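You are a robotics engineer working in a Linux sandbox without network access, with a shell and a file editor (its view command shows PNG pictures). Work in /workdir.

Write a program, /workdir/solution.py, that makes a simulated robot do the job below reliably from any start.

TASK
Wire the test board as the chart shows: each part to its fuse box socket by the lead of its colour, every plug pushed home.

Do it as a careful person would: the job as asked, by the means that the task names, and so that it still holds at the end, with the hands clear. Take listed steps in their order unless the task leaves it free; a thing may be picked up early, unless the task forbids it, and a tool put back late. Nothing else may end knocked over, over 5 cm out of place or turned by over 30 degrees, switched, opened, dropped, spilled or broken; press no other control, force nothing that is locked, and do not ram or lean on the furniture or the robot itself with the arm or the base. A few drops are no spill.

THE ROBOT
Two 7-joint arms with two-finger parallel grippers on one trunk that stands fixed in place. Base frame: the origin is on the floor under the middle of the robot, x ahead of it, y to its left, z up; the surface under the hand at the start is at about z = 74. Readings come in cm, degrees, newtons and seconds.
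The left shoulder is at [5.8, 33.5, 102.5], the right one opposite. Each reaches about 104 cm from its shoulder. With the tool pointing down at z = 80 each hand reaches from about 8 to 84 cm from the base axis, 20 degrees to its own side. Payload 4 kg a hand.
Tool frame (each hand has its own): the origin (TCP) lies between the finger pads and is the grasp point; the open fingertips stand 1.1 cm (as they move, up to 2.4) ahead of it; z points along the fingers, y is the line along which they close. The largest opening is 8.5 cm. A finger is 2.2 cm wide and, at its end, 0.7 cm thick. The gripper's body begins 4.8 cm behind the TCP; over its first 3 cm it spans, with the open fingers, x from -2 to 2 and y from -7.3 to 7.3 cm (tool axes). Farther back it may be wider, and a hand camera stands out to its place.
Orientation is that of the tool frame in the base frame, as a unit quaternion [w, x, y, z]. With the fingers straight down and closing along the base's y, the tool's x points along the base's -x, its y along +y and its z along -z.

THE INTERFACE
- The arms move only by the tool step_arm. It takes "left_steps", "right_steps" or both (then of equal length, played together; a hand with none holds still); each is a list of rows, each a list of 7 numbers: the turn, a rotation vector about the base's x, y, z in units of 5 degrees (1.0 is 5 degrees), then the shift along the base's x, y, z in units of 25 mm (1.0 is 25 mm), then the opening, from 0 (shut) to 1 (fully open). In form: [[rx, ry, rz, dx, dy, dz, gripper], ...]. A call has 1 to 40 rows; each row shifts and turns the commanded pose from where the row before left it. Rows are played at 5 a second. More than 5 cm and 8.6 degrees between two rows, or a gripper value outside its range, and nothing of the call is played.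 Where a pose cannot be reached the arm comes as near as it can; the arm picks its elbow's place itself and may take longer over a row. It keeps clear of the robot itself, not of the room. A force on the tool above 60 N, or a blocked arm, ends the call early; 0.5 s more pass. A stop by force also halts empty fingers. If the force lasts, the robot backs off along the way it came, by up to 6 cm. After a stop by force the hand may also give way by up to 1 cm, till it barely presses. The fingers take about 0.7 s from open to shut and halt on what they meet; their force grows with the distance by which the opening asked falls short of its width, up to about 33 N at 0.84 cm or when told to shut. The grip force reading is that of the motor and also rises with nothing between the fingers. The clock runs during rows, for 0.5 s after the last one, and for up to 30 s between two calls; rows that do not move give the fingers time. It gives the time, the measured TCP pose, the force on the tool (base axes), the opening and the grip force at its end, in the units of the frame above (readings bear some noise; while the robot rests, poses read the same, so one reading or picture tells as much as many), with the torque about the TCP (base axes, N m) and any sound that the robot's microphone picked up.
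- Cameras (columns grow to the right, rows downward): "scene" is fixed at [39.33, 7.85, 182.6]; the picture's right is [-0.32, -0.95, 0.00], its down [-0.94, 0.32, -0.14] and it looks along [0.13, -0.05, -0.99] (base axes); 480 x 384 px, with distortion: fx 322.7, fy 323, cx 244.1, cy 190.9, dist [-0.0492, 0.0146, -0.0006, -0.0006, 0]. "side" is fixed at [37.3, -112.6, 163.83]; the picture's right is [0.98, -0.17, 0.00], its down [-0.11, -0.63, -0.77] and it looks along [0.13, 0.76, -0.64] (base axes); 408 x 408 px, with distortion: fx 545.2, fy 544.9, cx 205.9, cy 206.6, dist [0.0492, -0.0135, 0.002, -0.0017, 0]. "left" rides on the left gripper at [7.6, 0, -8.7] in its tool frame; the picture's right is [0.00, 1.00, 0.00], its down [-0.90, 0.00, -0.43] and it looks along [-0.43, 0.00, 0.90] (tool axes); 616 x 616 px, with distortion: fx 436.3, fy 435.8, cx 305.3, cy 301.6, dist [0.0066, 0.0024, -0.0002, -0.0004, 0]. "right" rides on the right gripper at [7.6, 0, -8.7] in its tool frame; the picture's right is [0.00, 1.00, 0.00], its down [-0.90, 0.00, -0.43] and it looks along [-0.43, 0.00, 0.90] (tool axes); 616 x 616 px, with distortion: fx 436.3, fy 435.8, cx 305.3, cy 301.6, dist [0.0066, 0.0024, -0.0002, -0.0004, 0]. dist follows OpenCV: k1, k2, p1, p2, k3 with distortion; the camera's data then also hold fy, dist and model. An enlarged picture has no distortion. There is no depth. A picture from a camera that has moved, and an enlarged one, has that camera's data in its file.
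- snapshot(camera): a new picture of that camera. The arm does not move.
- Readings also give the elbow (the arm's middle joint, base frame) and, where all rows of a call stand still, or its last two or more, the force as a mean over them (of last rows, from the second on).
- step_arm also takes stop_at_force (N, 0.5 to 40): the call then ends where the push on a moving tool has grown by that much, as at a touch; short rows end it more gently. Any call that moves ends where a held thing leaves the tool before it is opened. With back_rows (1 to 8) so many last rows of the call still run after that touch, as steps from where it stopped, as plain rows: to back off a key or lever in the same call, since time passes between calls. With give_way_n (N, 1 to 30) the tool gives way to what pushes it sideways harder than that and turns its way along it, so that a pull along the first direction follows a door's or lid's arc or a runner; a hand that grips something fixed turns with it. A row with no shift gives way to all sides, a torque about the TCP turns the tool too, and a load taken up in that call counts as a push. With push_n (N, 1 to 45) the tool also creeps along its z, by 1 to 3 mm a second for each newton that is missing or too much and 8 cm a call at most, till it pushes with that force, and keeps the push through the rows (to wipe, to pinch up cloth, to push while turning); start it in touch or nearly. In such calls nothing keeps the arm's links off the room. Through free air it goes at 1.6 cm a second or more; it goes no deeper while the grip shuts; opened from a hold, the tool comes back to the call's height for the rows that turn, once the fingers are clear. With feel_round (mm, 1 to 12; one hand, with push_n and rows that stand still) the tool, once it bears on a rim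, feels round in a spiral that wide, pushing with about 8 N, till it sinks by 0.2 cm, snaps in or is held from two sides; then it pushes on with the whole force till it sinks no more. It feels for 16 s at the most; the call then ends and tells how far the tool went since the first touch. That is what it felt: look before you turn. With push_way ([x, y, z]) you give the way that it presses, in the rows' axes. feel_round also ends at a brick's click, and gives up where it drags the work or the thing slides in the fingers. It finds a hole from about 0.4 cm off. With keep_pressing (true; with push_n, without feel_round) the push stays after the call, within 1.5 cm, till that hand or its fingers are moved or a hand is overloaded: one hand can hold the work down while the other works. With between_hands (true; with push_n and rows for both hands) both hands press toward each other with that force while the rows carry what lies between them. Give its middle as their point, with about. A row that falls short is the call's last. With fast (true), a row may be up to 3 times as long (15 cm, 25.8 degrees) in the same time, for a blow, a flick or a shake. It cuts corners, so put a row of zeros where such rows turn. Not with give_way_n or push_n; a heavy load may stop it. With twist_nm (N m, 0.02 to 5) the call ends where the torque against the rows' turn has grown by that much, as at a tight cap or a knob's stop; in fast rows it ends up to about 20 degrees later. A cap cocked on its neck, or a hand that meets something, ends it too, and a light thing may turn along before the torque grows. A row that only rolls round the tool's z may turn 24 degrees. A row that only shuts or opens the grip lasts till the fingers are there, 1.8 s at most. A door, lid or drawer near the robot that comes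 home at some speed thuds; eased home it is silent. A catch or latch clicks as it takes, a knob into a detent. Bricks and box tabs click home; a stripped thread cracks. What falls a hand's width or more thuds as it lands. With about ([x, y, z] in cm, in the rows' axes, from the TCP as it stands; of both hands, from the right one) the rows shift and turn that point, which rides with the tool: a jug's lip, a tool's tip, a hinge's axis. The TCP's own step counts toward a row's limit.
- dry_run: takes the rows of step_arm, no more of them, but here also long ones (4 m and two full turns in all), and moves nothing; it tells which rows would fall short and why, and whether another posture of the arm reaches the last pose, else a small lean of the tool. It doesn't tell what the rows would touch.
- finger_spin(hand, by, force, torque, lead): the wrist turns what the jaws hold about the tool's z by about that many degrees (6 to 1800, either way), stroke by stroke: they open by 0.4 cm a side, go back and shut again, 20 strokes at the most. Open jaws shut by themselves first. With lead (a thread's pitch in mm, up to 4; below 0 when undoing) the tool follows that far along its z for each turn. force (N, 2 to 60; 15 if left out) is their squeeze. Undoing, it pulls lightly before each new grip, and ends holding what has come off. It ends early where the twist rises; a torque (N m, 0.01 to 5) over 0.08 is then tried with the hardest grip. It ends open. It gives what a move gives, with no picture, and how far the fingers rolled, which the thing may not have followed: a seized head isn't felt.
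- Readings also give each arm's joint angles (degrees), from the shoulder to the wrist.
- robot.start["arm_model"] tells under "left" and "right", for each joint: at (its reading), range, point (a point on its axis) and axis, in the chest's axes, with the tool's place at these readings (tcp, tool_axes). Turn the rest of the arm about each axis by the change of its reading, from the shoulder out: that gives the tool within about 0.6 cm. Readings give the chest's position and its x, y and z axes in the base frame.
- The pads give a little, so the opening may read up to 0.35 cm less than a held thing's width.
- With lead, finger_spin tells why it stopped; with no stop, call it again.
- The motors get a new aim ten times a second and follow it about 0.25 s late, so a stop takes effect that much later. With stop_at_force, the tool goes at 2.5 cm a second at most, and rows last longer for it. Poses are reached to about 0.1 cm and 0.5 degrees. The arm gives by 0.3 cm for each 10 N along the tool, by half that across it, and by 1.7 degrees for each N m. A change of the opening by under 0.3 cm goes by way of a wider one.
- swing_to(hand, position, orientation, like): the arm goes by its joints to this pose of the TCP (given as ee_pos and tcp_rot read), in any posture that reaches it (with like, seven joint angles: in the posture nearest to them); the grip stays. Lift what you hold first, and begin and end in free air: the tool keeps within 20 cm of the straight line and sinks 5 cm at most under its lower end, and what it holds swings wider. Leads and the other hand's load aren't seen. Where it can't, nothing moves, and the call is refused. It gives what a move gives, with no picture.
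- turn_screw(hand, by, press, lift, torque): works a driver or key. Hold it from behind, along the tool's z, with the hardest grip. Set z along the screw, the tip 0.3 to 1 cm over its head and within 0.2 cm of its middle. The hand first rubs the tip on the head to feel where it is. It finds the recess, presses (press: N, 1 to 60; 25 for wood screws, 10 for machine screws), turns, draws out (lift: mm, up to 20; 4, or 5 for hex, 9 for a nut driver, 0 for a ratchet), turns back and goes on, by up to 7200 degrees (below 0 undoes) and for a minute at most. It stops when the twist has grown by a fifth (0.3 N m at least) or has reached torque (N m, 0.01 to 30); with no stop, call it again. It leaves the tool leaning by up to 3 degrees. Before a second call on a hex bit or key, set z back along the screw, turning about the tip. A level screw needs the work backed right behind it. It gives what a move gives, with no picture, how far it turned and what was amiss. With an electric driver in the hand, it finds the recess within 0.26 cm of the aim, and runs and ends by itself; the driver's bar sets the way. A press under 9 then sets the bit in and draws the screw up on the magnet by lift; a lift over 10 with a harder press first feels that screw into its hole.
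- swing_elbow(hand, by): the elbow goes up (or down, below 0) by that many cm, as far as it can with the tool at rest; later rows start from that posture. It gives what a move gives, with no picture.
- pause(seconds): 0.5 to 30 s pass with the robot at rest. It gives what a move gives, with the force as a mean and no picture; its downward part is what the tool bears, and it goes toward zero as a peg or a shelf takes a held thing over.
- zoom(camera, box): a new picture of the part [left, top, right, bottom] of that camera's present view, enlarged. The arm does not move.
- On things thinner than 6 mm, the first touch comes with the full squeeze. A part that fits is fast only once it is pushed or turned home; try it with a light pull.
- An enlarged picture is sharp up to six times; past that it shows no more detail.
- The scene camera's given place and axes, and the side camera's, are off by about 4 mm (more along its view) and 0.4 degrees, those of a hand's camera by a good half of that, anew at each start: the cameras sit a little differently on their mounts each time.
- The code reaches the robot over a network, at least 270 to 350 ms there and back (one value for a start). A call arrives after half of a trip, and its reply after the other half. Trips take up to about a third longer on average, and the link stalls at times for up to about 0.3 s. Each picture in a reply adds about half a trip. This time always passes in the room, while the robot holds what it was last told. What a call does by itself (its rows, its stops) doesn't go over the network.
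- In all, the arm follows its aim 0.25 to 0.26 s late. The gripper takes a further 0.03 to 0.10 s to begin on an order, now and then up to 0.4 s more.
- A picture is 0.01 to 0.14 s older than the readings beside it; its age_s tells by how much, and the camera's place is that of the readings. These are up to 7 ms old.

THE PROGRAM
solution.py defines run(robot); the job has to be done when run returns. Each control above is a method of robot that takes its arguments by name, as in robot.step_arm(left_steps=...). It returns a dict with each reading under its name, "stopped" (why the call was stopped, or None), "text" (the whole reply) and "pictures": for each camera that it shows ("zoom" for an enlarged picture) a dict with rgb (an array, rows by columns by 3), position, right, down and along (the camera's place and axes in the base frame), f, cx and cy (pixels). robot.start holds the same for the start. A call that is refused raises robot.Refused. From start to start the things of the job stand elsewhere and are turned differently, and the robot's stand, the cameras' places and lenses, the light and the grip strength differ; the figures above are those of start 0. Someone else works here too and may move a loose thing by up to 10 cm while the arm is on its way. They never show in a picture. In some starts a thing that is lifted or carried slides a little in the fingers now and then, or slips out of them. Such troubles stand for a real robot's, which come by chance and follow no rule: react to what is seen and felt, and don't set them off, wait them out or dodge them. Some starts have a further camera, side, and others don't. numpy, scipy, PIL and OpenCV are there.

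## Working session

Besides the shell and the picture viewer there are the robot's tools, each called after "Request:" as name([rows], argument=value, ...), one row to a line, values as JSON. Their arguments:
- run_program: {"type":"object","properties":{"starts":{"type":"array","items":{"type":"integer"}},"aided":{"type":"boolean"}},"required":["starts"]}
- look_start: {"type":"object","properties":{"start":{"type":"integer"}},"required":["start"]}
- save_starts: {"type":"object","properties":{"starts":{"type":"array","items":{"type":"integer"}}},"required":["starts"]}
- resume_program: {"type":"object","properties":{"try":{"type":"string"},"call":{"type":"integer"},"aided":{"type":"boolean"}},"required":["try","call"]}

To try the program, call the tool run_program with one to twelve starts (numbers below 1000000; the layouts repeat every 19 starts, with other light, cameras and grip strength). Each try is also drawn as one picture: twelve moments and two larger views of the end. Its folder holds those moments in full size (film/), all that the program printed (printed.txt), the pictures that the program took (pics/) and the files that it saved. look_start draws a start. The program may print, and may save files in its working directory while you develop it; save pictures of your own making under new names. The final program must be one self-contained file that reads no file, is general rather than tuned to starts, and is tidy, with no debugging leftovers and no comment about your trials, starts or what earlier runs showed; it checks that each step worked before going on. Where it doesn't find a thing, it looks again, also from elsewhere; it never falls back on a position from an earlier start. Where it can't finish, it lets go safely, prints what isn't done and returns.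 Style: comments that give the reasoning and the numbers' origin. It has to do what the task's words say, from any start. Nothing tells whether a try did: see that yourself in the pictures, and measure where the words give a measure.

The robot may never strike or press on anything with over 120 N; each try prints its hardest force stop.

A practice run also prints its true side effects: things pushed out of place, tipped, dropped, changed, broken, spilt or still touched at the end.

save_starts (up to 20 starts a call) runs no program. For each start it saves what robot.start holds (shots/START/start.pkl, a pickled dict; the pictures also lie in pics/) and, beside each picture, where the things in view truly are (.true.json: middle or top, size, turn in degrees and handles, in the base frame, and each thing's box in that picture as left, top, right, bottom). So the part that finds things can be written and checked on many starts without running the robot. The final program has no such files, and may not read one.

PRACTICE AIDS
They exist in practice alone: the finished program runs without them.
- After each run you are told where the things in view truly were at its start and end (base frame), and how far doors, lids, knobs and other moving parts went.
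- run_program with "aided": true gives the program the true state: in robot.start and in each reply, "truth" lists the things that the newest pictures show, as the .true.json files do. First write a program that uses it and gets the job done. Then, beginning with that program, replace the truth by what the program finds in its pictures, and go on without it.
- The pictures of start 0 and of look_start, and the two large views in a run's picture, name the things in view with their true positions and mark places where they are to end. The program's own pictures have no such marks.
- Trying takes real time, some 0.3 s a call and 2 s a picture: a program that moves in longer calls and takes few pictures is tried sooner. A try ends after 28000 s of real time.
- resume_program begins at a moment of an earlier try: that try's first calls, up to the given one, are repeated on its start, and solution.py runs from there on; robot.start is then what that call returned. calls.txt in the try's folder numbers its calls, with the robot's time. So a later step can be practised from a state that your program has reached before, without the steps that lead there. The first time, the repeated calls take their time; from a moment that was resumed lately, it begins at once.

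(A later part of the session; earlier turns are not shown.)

```bash
cd /workdir; sed -n 850,1235p solution.py
```

```text
    def solids(self):
        """The coloured parts: the body and the boot."""
        half, r = BODY_LENGTH / 2, BODY_RADIUS
        return [self.turned_solid((half, r - EDGE), (half - EDGE, r), (EDGE - half, r), (-half, r - EDGE)),
                self.turned_solid((-half, BOOT_RADII[0]), (-BOOT_BEHIND, BOOT_RADII[1]))]


def outside(view, pixels, solids):
    """How many pixels each of these lies outside the solids' outline (below 0: inside)."""
    distances = []
    for corners in solids:
        uv = view.project(corners)
        hull = uv[cv2.convexHull(uv.astype(np.float32), returnPoints=False)[:, 0]]
        normals = unit((np.roll(hull, -1, 0) - hull) @ [[0, -1], [1, 0]])
        distances.append((pixels @ normals.T - (hull * normals).sum(1)).max(1))
    return np.min(distances, axis=0)


class Outline:
    """The pixels round a plug in one view, to compare with the outline of a pose."""

    def __init__(self, view, colour, plug, margin=0.6):
        self.view = view
        self.scale = view.focal[0] / ((plug.place - view.place) @ view.axes[2])     # pixels per cm
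        uv = view.project(np.vstack(plug.solids()))
        low = np.maximum(uv.min(0) - margin * self.scale, 0).astype(int)
        high = np.minimum(uv.max(0) + margin * self.scale, view.rgb.shape[1::-1]).astype(int)
        stride = max(1, int(self.scale / 16))
        pixels = np.mgrid[low[0]:max(low[0], high[0]):stride,
                          low[1]:max(low[1], high[1]):stride].reshape(2, -1).T
        at = pixels[:, 1], pixels[:, 0]
        others = sum(sureness for name, sureness in view.colours().items() if name != colour)
        cable = plug.turned_solid((0.1 - BOOT_BEHIND, 0.3), (-BOOT_BEHIND - 1.5, 1.0))
        # What the hand, another lead or the plug's own cable covers says nothing either way.
        telling = ((outside(view, pixels, plug.solids()) < margin * self.scale) & (view.hidden[at] == 0)
                   & (others[at] < 0.3) & (outside(view, pixels, [cable]) > 0))
        self.pixels, self.seen = pixels[telling], view.colours()[colour][at][telling]
        self.area = (stride / self.scale) ** 2      # cm^2 for each pixel

    def misses(self, plug, swell):
        """swell is how many cm blur and glare make the coloured patch larger all round."""
        gap = outside(self.view, self.pixels, plug.solids()) / self.scale - swell
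        model = 0.5 - 0.5 * np.tanh(gap / max(0.05, 0.9 / self.scale))
        return (model - self.seen) * np.sqrt(self.area)

    def agreement(self, plug):
        """The coloured area inside the outline less that round it, as a share of a whole plug's."""
        gap = outside(self.view, self.pixels, plug.solids()) / self.scale
        return (self.seen[gap < 0].sum() - 0.5 * self.seen[gap > 0.15].sum()) * self.area / 4.0


def fit_plug(views, colour, guess, floor):
    """The pose whose outline fits a loose plug best in these views, and its worst agreement."""
    def pose(v):
        return Plug(v[:3], heading(v[3]) * np.cos(v[4]) + UP * np.sin(v[4]))

    def afloat(v):
        """How far the body is over the floor, level or with its tail lifted by the cable."""
        return v[2] - floor - (EDGE + (BODY_RADIUS - EDGE) * np.cos(v[4])
                               + (BODY_LENGTH / 2 - EDGE) * abs(np.sin(v[4])))

    def misses(v):
        return np.concatenate([np.r_[afloat(v), v[4:]] / doubt]
                              + [outline.misses(pose(v), swell) / 0.05 for outline, swell in zip(outlines, v[5:])])

    # One picture tells no height, so then the plug is taken to lie level on what is under it.
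    doubt = np.r_[(0.15, 0.08) if len(views) == 1 else (0.75, 0.6), [0.05] * len(views)]
    v = np.r_[guess.place, np.arctan2(guess.axis[1], guess.axis[0]), np.arcsin(guess.axis[2]), [0.0] * len(views)]
    for margin in (0.8, 0.4):
        outlines = [Outline(view, colour, pose(v), margin) for view in views]
        v = least_squares(misses, v, x_scale=0.1, max_nfev=8, ftol=1e-3).x
        if len(views) > 1 and afloat(v) < CABLE_RADIUS:
            v[2] -= afloat(v)   # no cable fits under it, so it rests on the floor
            doubt[0] = 0.01
    return pose(v), min(outline.agreement(pose(v)) for outline in outlines)


class LeadMap:
    """The leads as seen from above, in the board's frame, on whatever they lie on."""

    CELL = 0.125
    XS, YS = np.arange(TABLE_AREA[0], PARTS[0], CELL), np.arange(-62, 62, CELL)

    def __init__(self, views, board, height=CABLE_RADIUS):
        self.height = height
        self.points = board.to_base(grid(self.XS, self.YS, 0.0))
        self.points[..., 2] = board.floor(self.points) + height
        self.masks = {}
        for colour in HUES:
            mask = np.max([view.sample(view.colours()[colour], self.points) for view in views], axis=0) > 0.45
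            # Specks arise where two leads meet and their colours mix.
            _, labels, stats, _ = cv2.connectedComponentsWithStats(mask.astype(np.uint8))
            self.masks[colour] = mask & (stats[:, 4] * self.CELL ** 2 > 0.4)[labels]

    def thick_spots(self, colour):
        """Rough poses of the patches of a colour that are too thick to be cable."""
        # Closing fills the glint that runs along a plug.
        mask = cv2.morphologyEx(self.masks[colour].astype(np.uint8), cv2.MORPH_CLOSE, np.ones((3, 3), np.uint8))
        depth = cv2.distanceTransform(mask, cv2.DIST_L2, 5) * self.CELL
        count, labels = cv2.connectedComponents((depth > 0.7 * BODY_RADIUS).astype(np.uint8))
        for i in range(1, count):
            core = self.points[labels == i]
            if 0.25 < len(core) * self.CELL ** 2 < 5:
                yield core.mean(0), np.linalg.eigh(np.cov(core.T))[1][:, 2]

    def lying_on(self, colour):
        """The other leads that hide a stretch of this one, and so lie on top of it."""
        count, labels = cv2.connectedComponents(self.masks[colour].astype(np.uint8))
        pieces = [cv2.dilate((labels == i).astype(np.uint8), np.ones((5, 5), np.uint8)) > 0
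                  for i in range(1, count)]
        return {other for other, mask in self.masks.items()
                if other != colour and sum((piece & mask).any() for piece in pieces) > 1}

    def room(self, colours, points):
        """How far these points of the board's frame lie from the leads of these colours."""
        others = np.any([mask & (name in colours) for name, mask in self.masks.items()], axis=0)
        distance = cv2.distanceTransform((~others).astype(np.uint8), cv2.DIST_L2, 5) * self.CELL
        return distance[np.searchsorted(self.XS[:-1], points[..., 0]), np.searchsorted(self.YS[:-1], points[..., 1])]

    def in_the_way(self, place, frame, opening, colour, spare):
        """The area of leads that the fingers would meet at this pose or in shutting.

        The lead to be gripped does not count within spare cm of the fingers' middle.
        """
        area = 0.0
        for name, mask in self.masks.items():
            thick = cv2.morphologyEx(mask.astype(np.uint8), cv2.MORPH_OPEN, np.ones((7, 7), np.uint8))[mask] > 0
            tops = self.points[mask] + np.outer(np.where(thick, 2 * BODY_RADIUS, 2 * CABLE_RADIUS) - self.height, UP)
            x, y, z = ((tops - place) @ frame).T
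            hit = (np.abs(x) < 1.2) & (z < fingertip_ahead(0)) & (np.abs(y) < opening / 2 + 1.1)
            area += (hit & ((name != colour) | (np.abs(y) > spare))).sum() * self.CELL ** 2
        return area


def spot_plugs(view, colour, board):
    """The loose plugs of a colour that a view shows whole."""
    standing = [board.seated(k).solids() for k, filled in board.filled.items() if filled == colour]
    found = []
    for place, along in LeadMap([view], board, BODY_RADIUS).thick_spots(colour):
        if any(outside(view, view.project(place[None]), solids)[0] < 0 for solids in standing):
            continue
        floor = place[2] - BODY_RADIUS
        # The boot, which is coloured, tells the plug's tail from its bare pin.
        plug, agreement = max((fit_plug([view], colour, Plug(place, s * along * [1, 1, 0]), floor) for s in (1, -1)),
                              key=lambda fit: fit[1])
        if agreement > 0.6 and view.sees(np.array([plug.tip, plug.tail])).all():
            found.append((agreement, plug))
    return [plug for _, plug in sorted(found, key=lambda pair: -pair[0])]


def slide_in_hand(view, colour, held):
    """How far an enlarged hand picture shows a held plug (tool frame) to have slid along itself.

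    Also returns how well the picture then agrees with a plug's outline.
    """
    def pose(slide):
        return Plug(held.place + slide * held.axis, held.axis).carried(*view.tool)

    # The pads mirror the plug, so only the lane between them counts.
    lane = np.array([[x, y, z] for x, z in ((6, 9), (-7, -3)) for y in (-0.5, 0.5)])
    view.hidden[:] = 255
    cv2.fillConvexPoly(view.hidden, cv2.convexHull(
        view.project(lane @ view.tool[1].T + view.tool[0]).round().astype(np.int32)), 0)
    outline = Outline(view, colour, pose(0.0), margin=1.5)
    slide = min(np.arange(-1.5, 1.51, 0.05), key=lambda s: (outline.misses(pose(s), 0.0) ** 2).sum())
    return slide, outline.agreement(pose(slide))


def cable_over(view, socket, plug):
    """The area of cable that a view shows between a socket and the face of a plug that hovers over it."""
    pixels = np.mgrid[0:view.rgb.shape[1]:4, 0:view.rgb.shape[0]:4].reshape(2, -1).T
    scale = view.focal[0] / ((socket - view.place) @ view.axes[2])
    gap = Plug(socket, UP).turned_solid((0.0, BODY_RADIUS + 0.25), (PIN_LENGTH + 0.3, BODY_RADIUS + 0.25))
    # The bare pin mirrors the plug, and the plug may sit a little lower than it is thought to.
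    own = [plug.turned_solid((TIP_AHEAD, 0.25), (0.0, 0.25)),
           plug.turned_solid((BODY_LENGTH / 2 + 0.25, BODY_RADIUS + 0.1), (0.0, BODY_RADIUS + 0.1))]
    columns, rows = pixels[(outside(view, pixels, [gap]) < 0) & (outside(view, pixels, own) > 0)].T
    # What looks much thicker than a cable would at the socket is nearer to the camera.
    disc = cv2.getStructuringElement(cv2.MORPH_ELLIPSE, (int(3.2 * CABLE_RADIUS * scale) | 1,) * 2)
    thin = [cv2.morphologyEx((sureness > 0.6).astype(np.uint8), cv2.MORPH_TOPHAT, disc)
            for sureness in view.colours().values()]
    return np.any(thin, axis=0)[rows, columns].sum() * (4 / scale) ** 2


def rise_in_socket(view, colour, board, socket):
    """How far a view shows a standing plug to be short of home, and how well it shows the plug."""
    outline = Outline(view, colour, board.seated(socket, PIN_LENGTH / 2), margin=0.8)
    rise = min(np.arange(-0.3, PIN_LENGTH + 0.3, 0.05),
               key=lambda r: (outline.misses(board.seated(socket, r), 0.0) ** 2).sum())
    return rise, outline.agreement(board.seated(socket, rise))


# ---------------------------------------------------------------- grips

# The fingers lean this far from the vertical on a lying plug. Any more and the
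# gripper's back meets the table; any less and the camera meets the board once
# the plug is stood up.
LEAN = np.radians(55)
AJAR = 2.6          # the opening round a plug: 0.65 cm to spare on each side
PAD_WIDTH = 2.2
FACE_GAP = 0.55     # from a held plug's face back to the fingertips: a cable fits under them at a socket
ROOM = 0.5          # the least that the hand keeps from fixed things and standing plugs
LIFT = 8.0          # over a grip on the table: the plug shows whole between the open fingers from here
HAND_POINTS = [outline_points(solids) for solids in gripper_solids(AJAR)]

# A pose of the tool, the point from which it is reached by straight moves, and what it costs.
Stop = collections.namedtuple("Stop", "place frame over cost")


def from_above(place, frame, cost=0.0):
    return Stop(place, frame, place + UP * LIFT, cost)


def slant_grip(plug, floor):
    """The tool pose that takes a plug slantwise from its cable side."""
    over = unit(UP - plug.axis * plug.axis[2])
    x, z = plug.axis * np.cos(LEAN) + over * np.sin(LEAN), plug.axis * np.sin(LEAN) - over * np.cos(LEAN)
    # The fingertips' one corner all but touches the table; their other stays behind the body's face.
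    corner = (plug.place + plug.axis * (BODY_LENGTH / 2 - FACE_GAP - PAD_WIDTH * np.cos(LEAN))
              - over * (BODY_RADIUS - 0.1))
    corner[2] = max(corner[2], floor + 0.1)
    return corner + x * PAD_WIDTH / 2 - z * fingertip_ahead(2 * BODY_RADIUS), np.c_[x, np.cross(z, x), z]


LEVEL_PLUG = Plug(UP * BODY_RADIUS, heading(0))
IN_SLANT_GRIP = LEVEL_PLUG.held(*slant_grip(LEVEL_PLUG, 0.0))


def upright_grip(plug, tips, sense):
    """The tool pose that pinches a plug from above, with the fingertips at the height tips.

    The camera is on the pin's side for sense 1, and on the cable's for -1.
    """
    x = sense * unit(plug.axis * [1, 1, 0])
    return np.r_[plug.place[:2], tips + fingertip_ahead(2 * BODY_RADIUS)], np.c_[x, np.cross(-UP, x), -UP]


def tool_pose(held, plug, across):
    """The tool pose that makes a held plug into this one, the fingers closing along across."""
    def axes(axis, side):
        return np.c_[axis, side, np.cross(axis, side)]

    frame = axes(plug.axis, across) @ axes(held.axis, [0.0, 1.0, 0.0]).T
    return plug.place - frame @ held.place, frame


def pose_to_lay(held, plug):
    """The tool pose that lays a held plug down as this one, with the hand above it."""
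    return min((tool_pose(held, plug, s * np.cross(UP, plug.axis)) for s in (1, -1)),
               key=lambda pose: pose[1][2, 2])


def hand_room(board, place, frame, but=None, floor=True):
    """How far the gripper, ajar at this pose, is from fixed things and standing plugs.

    The fingers may come 0.3 cm closer than the rest, and down to the table.
    """
    fingers, rest = (points @ frame.T + place for points in HAND_POINTS)
    return min(board.clearance(fingers, but, table=False).min() + 0.3, board.clearance(rest, but, floor).min())


def crowding(board, socket, azimuth):
    """How much the other plugs and their cables are in the way of a hand at a socket.

    Seen from above, the hand lies low from the socket back to its camera.
    """
    def apart(some, others):
        return np.linalg.norm((some[:, None] - others)[..., :2], axis=2).min()

    hand = board.sockets[socket] - np.outer(np.arange(14), heading(azimuth))
    others = {k: colour for k, colour in board.filled.items() if k != socket}
    gaps = np.array([apart(hand, board.sockets[[k]]) for k in others])
    # A neighbour in the fuse row, 4 cm off, counts 1; one under the hand will not do.
    cost = np.where(gaps < 3, np.inf, np.clip((6.5 - gaps) / 2.5, 0, None) ** 2).sum()
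    for j, k in itertools.combinations(others, 2):
        if others[j] == others[k]:
            arch = np.linspace(board.sockets[j], board.sockets[k], 25)
            # An arch is some 9 cm high and may lean over by as much.
            cost += max(0.0, 4 - apart(hand, arch)) / 2 + (socket in TERMINALS) * max(0.0, 9 - apart(hand[:1], arch))
    return cost


def entries(board, held, socket, offset):
    """The stops that have a held plug home in a socket, each reached from this offset."""
    stops = []
    for azimuth in board.yaw + np.radians(np.arange(-90, 91, 15)):
        place, frame = tool_pose(held, board.seated(socket), np.cross(UP, heading(azimuth)))
        room, cost = hand_room(board, place, frame, socket), crowding(board, socket, azimuth)
        if room > ROOM and np.isfinite(cost):
            stops.append(Stop(place, frame, place + offset, cost + 4 * max(0.0, 0.8 - room)))
    return stops


def twist(anchor, plug, socket, pointing):
    """How far a cable ends up twisted when its lying plug is stood in a socket, the fingers so pointing.

    Swinging a lead round its standing plug, the anchor, twists it by twice that
    angle, less the turn of the carried plug. Two whole turns undo themselves.
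    """
    def bearing(v):
        return np.arctan2(v[1], v[0])

    swing = bearing(socket - anchor) - bearing(plug.place - anchor)
    turned = (bearing(pointing) - bearing(plug.axis)) % (2 * np.pi) - np.pi
    return abs((2 * swing - turned + 2 * np.pi) % (4 * np.pi) - 2 * np.pi)


def postures_over(arm, stops):
    """An arm's postures for going in to any of these stops: rows of (which, cost, joint angles)."""
    rows = [np.empty((0, 9))]
    for which, stop in enumerate(stops):
        q, cost = arm.postures(stop.over, stop.frame)
        if len(q):
            cost = cost + stop.cost + arm.strain(arm.settle(q, stop.place, stop.frame))
            rows.append(np.c_[np.full(len(q), which), cost, q][np.isfinite(cost)])
    return np.vstack(rows)


def travel(start, goals):
    """What it costs to go between postures; the wrist's joints count most, as they wave the plug."""
    return np.linalg.norm((goals - start) * [0.4, 0.4, 0.4, 0.4, 0.6, 0.6, 0.5], axis=-1) ** 1.5


# ---------------------------------------------------------------- the job

ASIDE = 4.5         # for the looks from both sides: as far as the plug stays between the open fingers
HOVER = 0.45        # the pin's tip over the socket's top before the push
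GATE = 9.0          # in front of the fuse row, where no cable arches: a lead's first plug comes down here
DRAWN_UP = 19.0     # over a lead's standing plug; the rest of the cable goes in bends
STRIPS = (36, 11, -11, -36)     # an overview shows 25 cm to either side of these
CURL = np.radians(285)      # twisted by nearly a whole turn, a cable throws a loop round the pin
SKEW = 0.3          # by so much the cable may turn a plug that is let go

# Where a held plug is to go: stops(held) gives the stops to choose from. The way there
# leads through the points in through, and may be raised by any of the rises.
Errand = collections.namedtuple("Errand", "stops through rises")
FREE, TIED = (0, 5, 10, 15), (0, 2)     # the rises for a loose lead, and with its other end plugged in


class Job:
    """Plugs the leads in one by one, and keeps track of what lies and stands where."""

    def __init__(self, rig, wiring):
        self.rig, self.board, self.wiring = rig, rig.board, wiring
        self.hand = "right"     # the hand that is out; the other is parked
        self.held = None        # the plug in that hand, in the tool frame
        self.tried = []         # the ways and places that have had their turn with the present lead
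        self.trailing = None    # where the other plug of a loose lead lay when that one was taken
        self.strips = {}        # the newest overview of each strip
        self.loose = {}         # for each lead, the plugs seen since it was last touched
        self.proud = set()      # sockets with a plug that stands in them but is not home
        self.pressed = collections.Counter()    # how often the plug in each socket was pressed in again
        self.side = {colour: 0.0 for colour in wiring}      # where along the board each lead lay

    def use(self, hand):
        self.rig.park(OTHER[hand])
        self.hand = hand

    def empty(self, colour):
        return [socket for socket in self.wiring[colour] if socket not in self.board.filled]

    def anchor(self, colour, but=None):
        """Where the cable leaves the lead's standing plug, or None."""
        return next((self.board.seated(socket).tail for socket in self.wiring[colour]
                     if socket in self.board.filled and socket != but), None)

    # -- finding

    def overview(self, y):
        """A new picture from above of a strip of the table in front of the parts."""
        target = self.board.to_base([-12, y, 0.0])
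        if target[1] * SIDE[self.hand] < -14:
            self.use(OTHER[self.hand])
        outward = 30 * np.sign(target[1] - 33 * SIDE[self.hand])
        self.strips[y] = self.rig.look_from(self.hand, target, [(38, 0, 5), (36, 0, -5), (34, 0, 20),
                                                                (34, outward, 10), (34, 2 * outward, 25)])
        return self.strips[y]

    def add_plugs(self, view, colour):
        known = self.loose.setdefault(colour, [])
        known += [plug for plug in spot_plugs(view, colour, self.board)
                  if all(np.linalg.norm(plug.place - other.place) > 1.5 for other in known)]
        if known:
            self.side[colour] = np.mean([self.board.to_board(plug.place)[1] for plug in known])
```

Request:
run_program(starts=[2030,2025,2016,2024,2014,2015,2017,2018,2019,2020,2021,2022], aided=false)

```text
start 2030: the program ran to its end; ended at 1471 s after 723 calls; force stops 0; side effects: none; picture: runs/023_start2030/film.png
truly, at the start (base frame, cm): blue lead middle [46.1, 14.8, 74.3]; blue bullet plug middle [46.5, 32.0, 74.6], turned -1.0 degrees; blue bullet plug middle [45.6, -2.3, 74.6], turned 178.0 degrees; green lead middle [42.8, -33.6, 74.3]; green bullet plug middle [43.0, -16.4, 74.6], turned 0.0 degrees; green bullet plug middle [42.5, -50.7, 74.6], turned 178.0 degrees; orange lead middle [32.4, 1.0, 74.3]; orange bullet plug middle [34.5, 18.0, 74.6], turned 173.0 degrees; orange bullet plug middle [30.6, -16.1, 74.6], turned -4.0 degrees; yellow lead middle [40.6, 9.5, 74.3]; yellow bullet plug middle [44.3, 26.2, 74.6], turned -9.0 degrees; yellow bullet plug middle [35.9, -7.1, 74.6], turned 161.0 degrees; red lead middle [33.2, -25.8, 74.3]; red bullet plug middle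 [32.0, -8.7, 74.6], turned 2.0 degrees; red bullet plug middle [34.6, -42.9, 74.6], turned -176.0 degrees
truly, at the end (base frame, cm): blue lead middle [53.9, 6.4, 81.8]; blue bullet plug middle [51.9, -5.9, 78.9], turned 7.0 degrees; blue bullet plug middle [60.4, 15.0, 78.3], turned -46.0 degrees; green lead middle [54.9, -1.5, 80.6]; green bullet plug middle [51.9, -2.0, 78.9], turned 98.0 degrees; green bullet plug middle [60.5, 2.5, 78.3], turned 137.0 degrees; orange lead middle [57.2, -13.5, 80.9]; orange bullet plug middle [60.5, -10.0, 78.3], turned -151.0 degrees; orange bullet plug middle [51.9, -14.0, 78.9], turned 178.0 degrees; yellow lead middle [60.6, -15.5, 81.6]; yellow bullet plug middle [60.5, -22.5, 78.3], turned 124.0 degrees; yellow bullet plug middle [51.9, -10.0, 78.9], turned -179.0 degrees; red lead middle [55.6, -26.7, 86.1]; red bullet plug middle [51.9, -18.0, 78.9], turned 101.0 degrees; red bullet plug middle [60.6, -35.0, 78.3], turned -93.0 degrees
board at [ 51.92 -10.    73.99], turned 0.1 degrees; sockets fit to 0.09 px
wiring in the order green, blue, orange, yellow, red
blue lead: the hand has no room at the plug
blue lead: the fingers have no room at the plug
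blue lead: no arm has room to take the plug
blue lead: the hand has no room at the plug
blue lead: the fingers have no room at the plug
orange lead: a cable lies too close to the plug
orange lead: the plug did not snap home
yellow lead: no arm has room to take the plug
yellow lead: no arm has room to take the plug
red lead: there is no clear way for the plug
red lead: there is no clear way for the plug
all five leads are wired

start 2025: the program ran to its end; ended at 1373 s after 650 calls; force stops 0; side effects: none; picture: runs/023_start2025/film.png
truly, at the start (base frame, cm): blue lead middle [35.8, 31.7, 74.4]; blue bullet plug middle [42.1, 47.6, 74.6], turned 159.0 degrees; blue bullet plug middle [32.7, 15.3, 74.6], turned 0.0 degrees; green lead middle [37.5, -10.6, 74.3]; green bullet plug middle [38.6, 6.5, 74.6], turned -3.0 degrees; green bullet plug middle [36.3, -27.8, 74.6], turned 176.0 degrees; orange lead middle [26.0, 26.2, 74.3]; orange bullet plug middle [25.4, 43.3, 74.6], turned -178.0 degrees; orange bullet plug middle [26.7, 9.0, 74.6], turned 3.0 degrees; yellow lead middle [36.2, 33.7, 74.3]; yellow bullet plug middle [36.6, 50.8, 74.6], turned 166.0 degrees; yellow bullet plug middle [40.0, 17.1, 74.6], turned 19.0 degrees; red lead middle [29.4, -13.4, 74.3]; red bullet plug middle [30.6, 3.7, 74.6], turned -4.0 degrees; red bullet plug middle [28.0, -30.6, 74.6], turned 175.0 degrees
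truly, at the end (base frame, cm): blue lead middle [51.6, 27.2, 80.8]; blue bullet plug middle [55.5, 35.0, 78.3], turned 154.0 degrees; blue bullet plug middle [47.0, 14.1, 78.9], turned -131.0 degrees; green lead middle [51.1, 16.3, 81.9]; green bullet plug middle [46.9, 18.0, 78.9], turned 81.0 degrees; green bullet plug middle [55.5, 22.5, 78.3], turned 38.0 degrees; orange lead middle [54.5, 7.3, 80.9]; orange bullet plug middle [55.5, 10.0, 78.3], turned 30.0 degrees; orange bullet plug middle [46.9, 6.0, 78.9], turned -44.0 degrees; yellow lead middle [54.7, 3.0, 80.5]; yellow bullet plug middle [55.5, -2.5, 78.3], turned 60.0 degrees; yellow bullet plug middle [46.9, 10.0, 78.9], turned -177.0 degrees; red lead middle [54.5, -6.7, 83.0]; red bullet plug middle [46.9, 2.0, 78.9], turned 8.0 degrees; red bullet plug middle [55.6, -15.0, 78.3], turned 48.0 degrees
board at [46.91 10.01 74.  ], turned -0.0 degrees; sockets fit to 0.16 px
wiring in the order green, blue, orange, yellow, red
blue lead: the hand has no room at the plug
orange lead: no arm has room to take the plug
yellow lead: the hand has no room at the plug
yellow lead: the fingers have no room at the plug
all five leads are wired

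start 2016: the program ran to its end; ended at 1169 s after 588 calls; force stops 0; side effects: none; picture: runs/023_start2016/film.png
truly, at the start (base frame, cm): blue lead middle [40.5, 9.6, 74.6]; blue bullet plug middle [50.1, 23.4, 74.7], turned 134.0 degrees; blue bullet plug middle [36.8, -6.6, 74.6], turned -1.0 degrees; green lead middle [44.9, -36.9, 74.3]; green bullet plug middle [42.2, -20.0, 74.6], turned 10.0 degrees; green bullet plug middle [47.5, -53.9, 74.6], turned -172.0 degrees; orange lead middle [38.0, 21.2, 74.3]; orange bullet plug middle [37.5, 38.2, 74.6], turned -177.0 degrees; orange bullet plug middle [39.6, 4.3, 74.6], turned 10.0 degrees; yellow lead middle [45.6, 10.7, 74.3]; yellow bullet plug middle [45.3, 27.9, 74.6], turned -178.0 degrees; yellow bullet plug middle [46.3, -6.5, 74.6], turned 3.0 degrees; red lead middle [38.7, -36.6, 74.3]; red bullet plug middle [37.1, -19.6, 74.6], turned 6.0 degrees; red bullet plug middle [40.1, -53.8, 74.6], turned -175.0 degrees
truly, at the end (base frame, cm): blue lead middle [57.9, 5.6, 81.4]; blue bullet plug middle [60.5, 15.0, 78.3], turned -141.0 degrees; blue bullet plug middle [52.0, -5.9, 79.0], turned -150.0 degrees; green lead middle [58.8, -1.7, 82.0]; green bullet plug middle [51.9, -2.0, 78.9], turned 99.0 degrees; green bullet plug middle [60.5, 2.5, 78.3], turned 178.0 degrees; orange lead middle [60.4, -14.0, 81.4]; orange bullet plug middle [60.6, -9.9, 78.3], turned 86.0 degrees; orange bullet plug middle [51.9, -14.0, 78.9], turned 135.0 degrees; yellow lead middle [59.6, -17.0, 80.7]; yellow bullet plug middle [60.5, -22.4, 78.3], turned 75.0 degrees; yellow bullet plug middle [51.9, -10.0, 78.9], turned -177.0 degrees; red lead middle [59.7, -25.3, 84.5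]; red bullet plug middle [51.9, -18.0, 78.9], turned 100.0 degrees; red bullet plug middle [60.5, -35.0, 78.3], turned 68.0 degrees
board at [51.89 -9.98 74.06], turned 0.1 degrees; sockets fit to 0.12 px
wiring in the order green, blue, orange, yellow, red
blue lead: the plug did not snap home
orange lead: the hand has no room at the plug
yellow lead: the hand has no room at the plug
yellow lead: the fingers have no room at the plug
all five leads are wired

start 2024: the program ran to its end; ended at 1097 s after 557 calls; force stops 0; side effects: none; picture: runs/023_start2024/film.png
truly, at the start (base frame, cm): blue lead middle [42.6, 15.7, 74.3]; blue bullet plug middle [43.9, 32.9, 74.6], turned 175.0 degrees; blue bullet plug middle [41.3, -1.4, 74.6], turned -4.0 degrees; green lead middle [50.7, -25.2, 74.3]; green bullet plug middle [50.3, -8.0, 74.6], turned 2.0 degrees; green bullet plug middle [50.9, -42.4, 74.6], turned -180.0 degrees; orange lead middle [37.2, 6.1, 74.3]; orange bullet plug middle [37.9, 23.2, 74.6], turned 177.0 degrees; orange bullet plug middle [36.7, -11.1, 74.6], turned -1.0 degrees; yellow lead middle [49.1, 16.9, 74.3]; yellow bullet plug middle [49.0, 34.1, 74.6], turned -180.0 degrees; yellow bullet plug middle [49.4, -0.3, 74.6], turned 1.0 degrees; red lead middle [35.6, -21.9, 74.3]; red bullet plug middle [35.6, -4.7, 74.6], turned 0.0 degrees; red bullet plug middle [35.4, -39.1, 74.6], turned 179.0 degrees
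truly, at the end (base frame, cm): blue lead middle [63.6, 4.7, 83.7]; blue bullet plug middle [65.6, 15.1, 78.4], turned 105.0 degrees; blue bullet plug middle [56.9, -6.0, 78.9], turned -172.0 degrees; green lead middle [64.5, 2.9, 80.5]; green bullet plug middle [56.9, -2.0, 78.9], turned 66.0 degrees; green bullet plug middle [65.6, 2.5, 78.3], turned 90.0 degrees; orange lead middle [65.2, -14.2, 81.5]; orange bullet plug middle [65.5, -10.0, 78.3], turned 72.0 degrees; orange bullet plug middle [56.9, -14.0, 78.9], turned 126.0 degrees; yellow lead middle [64.5, -17.4, 80.6]; yellow bullet plug middle [65.5, -22.5, 78.3], turned 110.0 degrees; yellow bullet plug middle [56.9, -10.0, 78.9], turned 142.0 degrees; red lead middle [63.7, -25.0, 85.6]; red bullet plug middle [56.9, -18.0, 78.9], turned 76.0 degrees; red bullet plug middle [65.5, -35.0, 78.3], turned -179.0 degrees
board at [56.91 -9.99 74.03], turned -0.0 degrees; sockets fit to 0.11 px
wiring in the order orange, green, yellow, blue, red
orange lead: a cable lies too close to the plug
orange lead: the hand has no room at the plug
green lead: the hand has no room at the plug
yellow lead: no arm has room to take the plug
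all five leads are wired

start 2014: the program ran to its end; ended at 1021 s after 527 calls; force stops 0; side effects: none; picture: runs/023_start2014/film.png
truly, at the start (base frame, cm): blue lead middle [47.8, 16.3, 74.3]; blue bullet plug middle [48.5, 33.4, 74.6], turned 177.0 degrees; blue bullet plug middle [47.2, -0.9, 74.6], turned -2.0 degrees; green lead middle [46.7, -25.8, 74.4]; green bullet plug middle [51.0, -9.2, 74.6], turned -15.0 degrees; green bullet plug middle [41.9, -42.3, 74.6], turned 164.0 degrees; orange lead middle [42.0, 9.5, 74.3]; orange bullet plug middle [42.9, 26.7, 74.6], turned 177.0 degrees; orange bullet plug middle [41.2, -7.6, 74.6], turned -2.0 degrees; yellow lead middle [52.5, 16.0, 74.3]; yellow bullet plug middle [52.9, 33.2, 74.6], turned 178.0 degrees; yellow bullet plug middle [52.1, -1.2, 74.6], turned -1.0 degrees; red lead middle [46.7, -32.4, 74.3]; red bullet plug middle [47.3, -15.3, 74.6], turned -2.0 degrees; red bullet plug middle [46.0, -49.6, 74.6], turned 177.0 degrees
truly, at the end (base frame, cm): blue lead middle [68.6, 9.7, 83.6]; blue bullet plug middle [70.6, 20.1, 78.4], turned 112.0 degrees; blue bullet plug middle [61.9, -1.0, 78.9], turned -180.0 degrees; green lead middle [69.5, 7.5, 80.6]; green bullet plug middle [61.9, 3.0, 78.9], turned 36.0 degrees; green bullet plug middle [70.5, 7.5, 78.3], turned 87.0 degrees; orange lead middle [70.5, -8.9, 81.8]; orange bullet plug middle [70.5, -5.0, 78.3], turned 63.0 degrees; orange bullet plug middle [62.0, -9.0, 79.0], turned 146.0 degrees; yellow lead middle [69.0, -13.3, 80.8]; yellow bullet plug middle [70.5, -17.5, 78.3], turned 47.0 degrees; yellow bullet plug middle [61.9, -5.0, 78.9], turned 158.0 degrees; red lead middle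 [69.9, -19.5, 82.8]; red bullet plug middle [61.9, -13.0, 78.9], turned 78.0 degrees; red bullet plug middle [70.5, -30.0, 78.3], turned -166.0 degrees
board at [61.93 -4.98 74.02], turned 0.0 degrees; sockets fit to 0.10 px
wiring in the order orange, green, yellow, blue, red
orange lead: a cable lies too close to the plug
all five leads are wired

start 2015: the program ran to its end; ended at 983 s after 490 calls; force stops 0; side effects: none; picture: runs/023_start2015/film.png
truly, at the start (base frame, cm): blue lead middle [42.7, 21.2, 74.3]; blue bullet plug middle [43.9, 38.3, 74.6], turned 176.0 degrees; blue bullet plug middle [41.6, 4.0, 74.6], turned -3.0 degrees; green lead middle [48.3, -19.7, 74.3]; green bullet plug middle [46.3, -2.6, 74.6], turned 7.0 degrees; green bullet plug middle [50.2, -36.7, 74.6], turned -174.0 degrees; orange lead middle [36.1, 10.5, 74.3]; orange bullet plug middle [36.1, 27.7, 74.6], turned 180.0 degrees; orange bullet plug middle [36.2, -6.7, 74.6], turned 1.0 degrees; yellow lead middle [49.4, 26.5, 74.3]; yellow bullet plug middle [52.2, 43.5, 74.6], turned 170.0 degrees; yellow bullet plug middle [46.8, 9.5, 74.6], turned -8.0 degrees; red lead middle [44.0, -28.2, 74.3]; red bullet plug middle [42.7, -11.1, 74.6], turned 5.0 degrees; red bullet plug middle [45.1, -45.3, 74.6], turned -177.0 degrees
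truly, at the end (base frame, cm): blue lead middle [62.6, 14.8, 85.2]; blue bullet plug middle [65.5, 25.0, 78.3], turned -3.0 degrees; blue bullet plug middle [56.9, 4.0, 78.9], turned -174.0 degrees; green lead middle [65.4, 11.0, 80.5]; green bullet plug middle [56.9, 8.0, 78.9], turned 55.0 degrees; green bullet plug middle [65.5, 12.5, 78.3], turned 40.0 degrees; orange lead middle [65.6, -3.7, 81.8]; orange bullet plug middle [65.5, 0.0, 78.3], turned 67.0 degrees; orange bullet plug middle [56.9, -4.0, 78.9], turned 162.0 degrees; yellow lead middle [64.4, -7.6, 80.7]; yellow bullet plug middle [65.5, -12.5, 78.3], turned 50.0 degrees; yellow bullet plug middle [56.9, 0.0, 78.9], turned 177.0 degrees; red lead middle [60.2, -16.7, 86.1]; red bullet plug middle [56.9, -8.0, 78.9], turned 98.0 degrees; red bullet plug middle [65.5, -25.0, 78.3], turned -47.0 degrees
board at [5.692e+01 2.000e-02 7.402e+01], turned 0.1 degrees; sockets fit to 0.09 px
wiring in the order orange, green, yellow, blue, red
orange lead: a cable lies too close to the plug
all five leads are wired

start 2017: the program ran to its end; ended at 1196 s after 587 calls; force stops 0; side effects: none; picture: runs/023_start2017/film.png
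truly, at the start (base frame, cm): blue lead middle [41.8, 30.2, 74.3]; blue bullet plug middle [41.2, 47.4, 74.6], turned -178.0 degrees; blue bullet plug middle [42.4, 13.1, 74.6], turned 3.0 degrees; green lead middle [38.0, -17.7, 74.3]; green bullet plug middle [38.7, -0.6, 74.6], turned -2.0 degrees; green bullet plug middle [37.1, -34.9, 74.6], turned 177.0 degrees; orange lead middle [36.6, 26.8, 74.3]; orange bullet plug middle [35.9, 44.0, 74.6], turned -178.0 degrees; orange bullet plug middle [37.4, 9.6, 74.6], turned 3.0 degrees; yellow lead middle [43.6, 21.9, 74.3]; yellow bullet plug middle [40.1, 38.7, 74.7], turned -160.0 degrees; yellow bullet plug middle [46.5, 5.1, 74.6], turned 11.0 degrees; red lead middle [48.4, -20.2, 74.3]; red bullet plug middle [50.1, -3.1, 74.6], turned -6.0 degrees; red bullet plug middle [46.4, -37.2, 74.6], turned 173.0 degrees
truly, at the end (base frame, cm): blue lead middle [62.6, 19.8, 85.0]; blue bullet plug middle [65.5, 30.0, 78.3], turned 75.0 degrees; blue bullet plug middle [56.9, 9.0, 78.9], turned -175.0 degrees; green lead middle [58.0, 14.1, 81.2]; green bullet plug middle [56.9, 13.0, 78.9], turned 55.0 degrees; green bullet plug middle [65.5, 17.5, 78.3], turned 36.0 degrees; orange lead middle [65.0, 0.7, 81.0]; orange bullet plug middle [65.5, 5.0, 78.3], turned 72.0 degrees; orange bullet plug middle [56.9, 1.0, 78.9], turned 101.0 degrees; yellow lead middle [64.0, -3.0, 80.1]; yellow bullet plug middle [65.5, -7.5, 78.3], turned 50.0 degrees; yellow bullet plug middle [56.9, 5.0, 78.9], turned 89.0 degrees; red lead middle [65.1, -10.1, 82.7]; red bullet plug middle [56.9, -3.0, 78.9], turned 99.0 degrees; red bullet plug middle [65.6, -20.1, 78.4], turned 113.0 degrees
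board at [56.91  5.03 74.01], turned 0.0 degrees; sockets fit to 0.12 px
wiring in the order orange, yellow, red, green, blue
orange lead: the hand has no room at the plug
red lead: the hand has no room at the plug
red lead: the hand has no room at the plug
all five leads are wired

start 2018: the program ran to its end; ended at 1280 s after 625 calls; force stops 0; side effects: none; picture: runs/023_start2018/film.png
truly, at the start (base frame, cm): blue lead middle [51.9, 29.3, 74.3]; blue bullet plug middle [54.6, 46.3, 74.6], turned -8.0 degrees; blue bullet plug middle [48.4, 12.5, 74.6], turned 166.0 degrees; green lead middle [46.5, -23.9, 74.3]; green bullet plug middle [51.6, -7.5, 74.6], turned -17.0 degrees; green bullet plug middle [41.2, -40.2, 74.6], turned 162.0 degrees; orange lead middle [40.9, 23.8, 74.3]; orange bullet plug middle [39.6, 40.9, 74.6], turned -176.0 degrees; orange bullet plug middle [42.4, 6.7, 74.6], turned 5.0 degrees; yellow lead middle [51.0, 18.4, 74.4]; yellow bullet plug middle [51.2, 35.5, 74.6], turned -1.0 degrees; yellow bullet plug middle [50.3, 1.3, 74.6], turned 178.0 degrees; red lead middle [45.6, -12.2, 74.3]; red bullet plug middle [45.7, 5.0, 74.6], turned -1.0 degrees; red bullet plug middle [45.3, -29.3, 74.6], turned 178.0 degrees
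truly, at the end (base frame, cm): blue lead middle [68.2, 14.5, 85.2]; blue bullet plug middle [70.6, 24.9, 78.4], turned -9.0 degrees; blue bullet plug middle [62.0, 4.0, 79.0], turned -176.0 degrees; green lead middle [66.5, 6.5, 85.8]; green bullet plug middle [61.9, 8.0, 78.9], turned 37.0 degrees; green bullet plug middle [70.5, 12.5, 78.3], turned 35.0 degrees; orange lead middle [70.6, -3.7, 81.7]; orange bullet plug middle [70.5, 0.0, 78.3], turned 81.0 degrees; orange bullet plug middle [61.9, -4.0, 78.9], turned 158.0 degrees; yellow lead middle [69.9, -6.6, 81.3]; yellow bullet plug middle [70.5, -12.5, 78.3], turned 121.0 degrees; yellow bullet plug middle [61.9, 0.0, 78.9], turned 159.0 degrees; red lead middle [68.2, -15.6, 86.3]; red bullet plug middle [62.0, -8.0, 79.0], turned 4.0 degrees; red bullet plug middle [70.5, -25.0, 78.3], turned 174.0 degrees
board at [61.91  0.   74.03], turned 0.1 degrees; sockets fit to 0.16 px
wiring in the order orange, yellow, red, green, blue
yellow lead: the plug did not snap home
yellow lead: the plug did not snap home
red lead: a cable lies too close to the plug
all five leads are wired

start 2019: the program ran to its end; ended at 991 s after 493 calls; force stops 0; side effects: none; picture: runs/023_start2019/film.png
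truly, at the start (base frame, cm): blue lead middle [38.4, 25.2, 74.3]; blue bullet plug middle [38.7, 42.4, 74.6], turned 179.0 degrees; blue bullet plug middle [38.3, 8.1, 74.6], turned 0.0 degrees; green lead middle [44.6, -26.8, 74.3]; green bullet plug middle [44.4, -9.7, 74.6], turned 1.0 degrees; green bullet plug middle [44.6, -44.0, 74.6], turned 180.0 degrees; orange lead middle [30.1, 20.8, 74.3]; orange bullet plug middle [29.8, 37.9, 74.6], turned -179.0 degrees; orange bullet plug middle [30.6, 3.6, 74.6], turned 2.0 degrees; yellow lead middle [43.4, 25.8, 74.3]; yellow bullet plug middle [44.8, 42.9, 74.6], turned 175.0 degrees; yellow bullet plug middle [42.0, 8.7, 74.6], turned -4.0 degrees; red lead middle [37.8, -16.7, 74.3]; red bullet plug middle [43.8, -0.6, 74.6], turned -20.0 degrees; red bullet plug middle [31.6, -32.7, 74.6], turned 158.0 degrees
truly, at the end (base frame, cm): blue lead middle [57.5, 14.9, 85.2]; blue bullet plug middle [60.5, 25.0, 78.3], turned 8.0 degrees; blue bullet plug middle [51.9, 4.0, 78.9], turned -177.0 degrees; green lead middle [60.3, 10.9, 80.6]; green bullet plug middle [51.9, 8.0, 78.9], turned 53.0 degrees; green bullet plug middle [60.5, 12.5, 78.3], turned 41.0 degrees; orange lead middle [59.4, -4.2, 81.8]; orange bullet plug middle [60.5, 0.0, 78.3], turned -43.0 degrees; orange bullet plug middle [51.9, -4.0, 78.9], turned -78.0 degrees; yellow lead middle [59.1, -7.9, 80.9]; yellow bullet plug middle [60.5, -12.5, 78.3], turned 33.0 degrees; yellow bullet plug middle [51.9, 0.0, 78.9], turned 174.0 degrees; red lead middle [55.5, -16.8, 86.1]; red bullet plug middle [51.9, -8.0, 78.9], turned 100.0 degrees; red bullet plug middle [60.5, -25.0, 78.3], turned -42.0 degrees
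board at [5.192e+01 3.000e-02 7.400e+01], turned 0.0 degrees; sockets fit to 0.11 px
wiring in the order orange, green, yellow, blue, red
orange lead: a cable lies too close to the plug
all five leads are wired

start 2020: the program ran to its end; ended at 1042 s after 512 calls; force stops 0; side effects: none; picture: runs/023_start2020/film.png
truly, at the start (base frame, cm): blue lead middle [33.2, 15.5, 74.3]; blue bullet plug middle [36.2, 32.4, 74.6], turned 170.0 degrees; blue bullet plug middle [30.3, -1.4, 74.6], turned -9.0 degrees; green lead middle [42.8, -23.0, 74.3]; green bullet plug middle [41.6, -5.8, 74.6], turned 4.0 degrees; green bullet plug middle [43.9, -40.1, 74.6], turned -177.0 degrees; orange lead middle [32.2, 26.6, 74.4]; orange bullet plug middle [30.2, 43.7, 74.6], turned -174.0 degrees; orange bullet plug middle [34.3, 9.6, 74.7], turned 3.0 degrees; yellow lead middle [42.6, 21.2, 74.3]; yellow bullet plug middle [45.7, 38.1, 74.6], turned 169.0 degrees; yellow bullet plug middle [39.6, 4.3, 74.6], turned -10.0 degrees; red lead middle [34.7, -20.4, 74.3]; red bullet plug middle [37.4, -3.5, 74.6], turned -9.0 degrees; red bullet plug middle [31.7, -37.4, 74.6], turned 170.0 degrees
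truly, at the end (base frame, cm): blue lead middle [57.3, 14.9, 85.2]; blue bullet plug middle [60.5, 25.0, 78.3], turned 13.0 degrees; blue bullet plug middle [51.9, 4.0, 78.9], turned -177.0 degrees; green lead middle [59.4, 6.6, 83.1]; green bullet plug middle [51.9, 8.0, 78.9], turned 52.0 degrees; green bullet plug middle [60.5, 12.5, 78.3], turned 3.0 degrees; orange lead middle [59.9, -4.8, 80.9]; orange bullet plug middle [60.5, 0.0, 78.3], turned 30.0 degrees; orange bullet plug middle [51.9, -4.0, 78.9], turned 100.0 degrees; yellow lead middle [60.4, -6.4, 81.4]; yellow bullet plug middle [60.5, -12.5, 78.3], turned 33.0 degrees; yellow bullet plug middle [51.9, 0.0, 78.9], turned -177.0 degrees; red lead middle [58.5, -14.9, 85.8]; red bullet plug middle [51.9, -8.0, 78.9], turned 99.0 degrees; red bullet plug middle [60.5, -24.9, 78.3], turned 180.0 degrees
board at [5.189e+01 2.000e-02 7.401e+01], turned -0.0 degrees; sockets fit to 0.10 px
wiring in the order orange, green, yellow, blue, red
orange lead: no arm has room to take the plug
orange lead: the hand has no room at the plug
all five leads are wired

start 2021: the program ran to its end; ended at 1281 s after 602 calls; force stops 0; side effects: none; picture: runs/023_start2021/film.png
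truly, at the start (base frame, cm): blue lead middle [34.5, 16.5, 74.3]; blue bullet plug middle [34.6, 33.7, 74.6], turned 179.0 degrees; blue bullet plug middle [34.5, -0.6, 74.6], turned 0.0 degrees; green lead middle [50.3, -26.9, 74.3]; green bullet plug middle [46.4, -10.2, 74.6], turned 14.0 degrees; green bullet plug middle [54.2, -43.6, 74.6], turned -167.0 degrees; orange lead middle [39.2, 23.6, 74.3]; orange bullet plug middle [38.6, 40.8, 74.6], turned -178.0 degrees; orange bullet plug middle [39.9, 6.4, 74.6], turned 3.0 degrees; yellow lead middle [49.2, 24.5, 74.3]; yellow bullet plug middle [53.7, 41.0, 74.6], turned 158.0 degrees; yellow bullet plug middle [45.5, 7.7, 74.6], turned -14.0 degrees; red lead middle [50.0, -17.4, 74.4]; red bullet plug middle [46.8, -0.6, 74.6], turned 12.0 degrees; red bullet plug middle [53.6, -34.1, 74.7], turned -156.0 degrees
truly, at the end (base frame, cm): blue lead middle [60.6, 15.7, 80.8]; blue bullet plug middle [57.0, 4.1, 79.0], turned -4.0 degrees; blue bullet plug middle [65.5, 25.1, 78.4], turned -123.0 degrees; green lead middle [65.5, 9.7, 80.4]; green bullet plug middle [56.9, 8.0, 78.9], turned 23.0 degrees; green bullet plug middle [65.5, 12.5, 78.3], turned -177.0 degrees; orange lead middle [64.8, -4.5, 80.5]; orange bullet plug middle [65.6, 0.0, 78.3], turned 67.0 degrees; orange bullet plug middle [56.9, -4.0, 78.9], turned 102.0 degrees; yellow lead middle [65.0, -7.0, 79.5]; yellow bullet plug middle [65.6, -12.4, 78.4], turned 27.0 degrees; yellow bullet plug middle [56.9, 0.0, 78.9], turned 95.0 degrees; red lead middle [64.9, -14.2, 82.8]; red bullet plug middle [56.9, -8.0, 78.9], turned 101.0 degrees; red bullet plug middle [65.5, -25.0, 78.3], turned -164.0 degrees
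board at [5.691e+01 3.000e-02 7.406e+01], turned 0.1 degrees; sockets fit to 0.07 px
wiring in the order orange, yellow, red, green, blue
orange lead: the hand has no room at the plug
blue lead: the plug did not snap home
all five leads are wired

start 2022: the program ran to its end; ended at 1058 s after 515 calls; force stops 0; side effects: none; picture: runs/023_start2022/film.png
truly, at the start (base frame, cm): blue lead middle [37.4, 17.0, 74.3]; blue bullet plug middle [38.3, 34.2, 74.6], turned 177.0 degrees; blue bullet plug middle [36.6, -0.1, 74.6], turned -2.0 degrees; green lead middle [33.0, -23.0, 74.3]; green bullet plug middle [32.1, -5.9, 74.6], turned 3.0 degrees; green bullet plug middle [33.8, -40.2, 74.6], turned -179.0 degrees; orange lead middle [41.9, 27.3, 74.3]; orange bullet plug middle [40.4, 44.4, 74.6], turned 7.0 degrees; orange bullet plug middle [41.7, 10.1, 74.6], turned 175.0 degrees; yellow lead middle [44.3, 7.5, 74.3]; yellow bullet plug middle [44.7, 24.6, 74.6], turned 178.0 degrees; yellow bullet plug middle [43.9, -9.7, 74.6], turned -2.0 degrees; red lead middle [37.1, -17.3, 74.3]; red bullet plug middle [39.7, -0.5, 74.6], turned -2.0 degrees; red bullet plug middle [31.2, -33.3, 74.6], turned 151.0 degrees
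truly, at the end (base frame, cm): blue lead middle [58.5, 9.7, 83.6]; blue bullet plug middle [60.5, 20.1, 78.3], turned 110.0 degrees; blue bullet plug middle [51.9, -1.0, 78.9], turned -175.0 degrees; green lead middle [60.4, 3.2, 81.2]; green bullet plug middle [51.9, 3.0, 78.9], turned 18.0 degrees; green bullet plug middle [60.5, 7.5, 78.3], turned 48.0 degrees; orange lead middle [59.6, -9.5, 80.6]; orange bullet plug middle [60.5, -5.0, 78.3], turned 65.0 degrees; orange bullet plug middle [51.9, -9.0, 78.9], turned 84.0 degrees; yellow lead middle [58.9, -13.0, 80.1]; yellow bullet plug middle [60.5, -17.5, 78.3], turned 69.0 degrees; yellow bullet plug middle [51.9, -5.0, 78.9], turned 91.0 degrees; red lead middle [59.4, -20.1, 84.6]; red bullet plug middle [51.9, -13.0, 78.9], turned 101.0 degrees; red bullet plug middle [60.5, -30.0, 78.3], turned 84.0 degrees
board at [51.92 -4.98 74.04], turned 0.0 degrees; sockets fit to 0.10 px
wiring in the order orange, yellow, red, green, blue
orange lead: the hand has no room at the plug
yellow lead: the hand has no room at the plug
all five leads are wired
```

```bash
cd /workdir; ls runs/023_start2030; cat runs/0{18,19,20,21,23}_start*/printed.txt | grep -E 'lead:|could not|not wired|again' | sed -E 's/^[a-z]+ lead: //; s/[0-9.]+/N/g' | sort | uniq -c | sort -rn; echo; grep -l -E 'no longer|moved between|slid|left the fingers|leaves|left the tool' runs/*/printed.txt
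```

```text
calls.txt
film
film.png
pics
printed.txt
solution.py
     85 the hand has no room at the plug
     36 no arm has room to take the plug
     33 a cable lies too close to the plug
     21 the fingers have no room at the plug
     16 the plug did not snap home
      5 there is no clear way for the plug
      3 looking at the chart again: the chart's lettering does not match the board's
      1 the plug is no longer where it was seen
      1 the fingers met something beside the plug
      1 a move was stopped: stopped in row N (left hand): the held thing left the tool; the commanded pose is now the measured one

runs/013_start2/printed.txt
runs/016_start2/printed.txt
runs/016_start3/printed.txt
runs/016_start9/printed.txt
runs/018_start8/printed.txt
runs/019_start988/printed.txt
```

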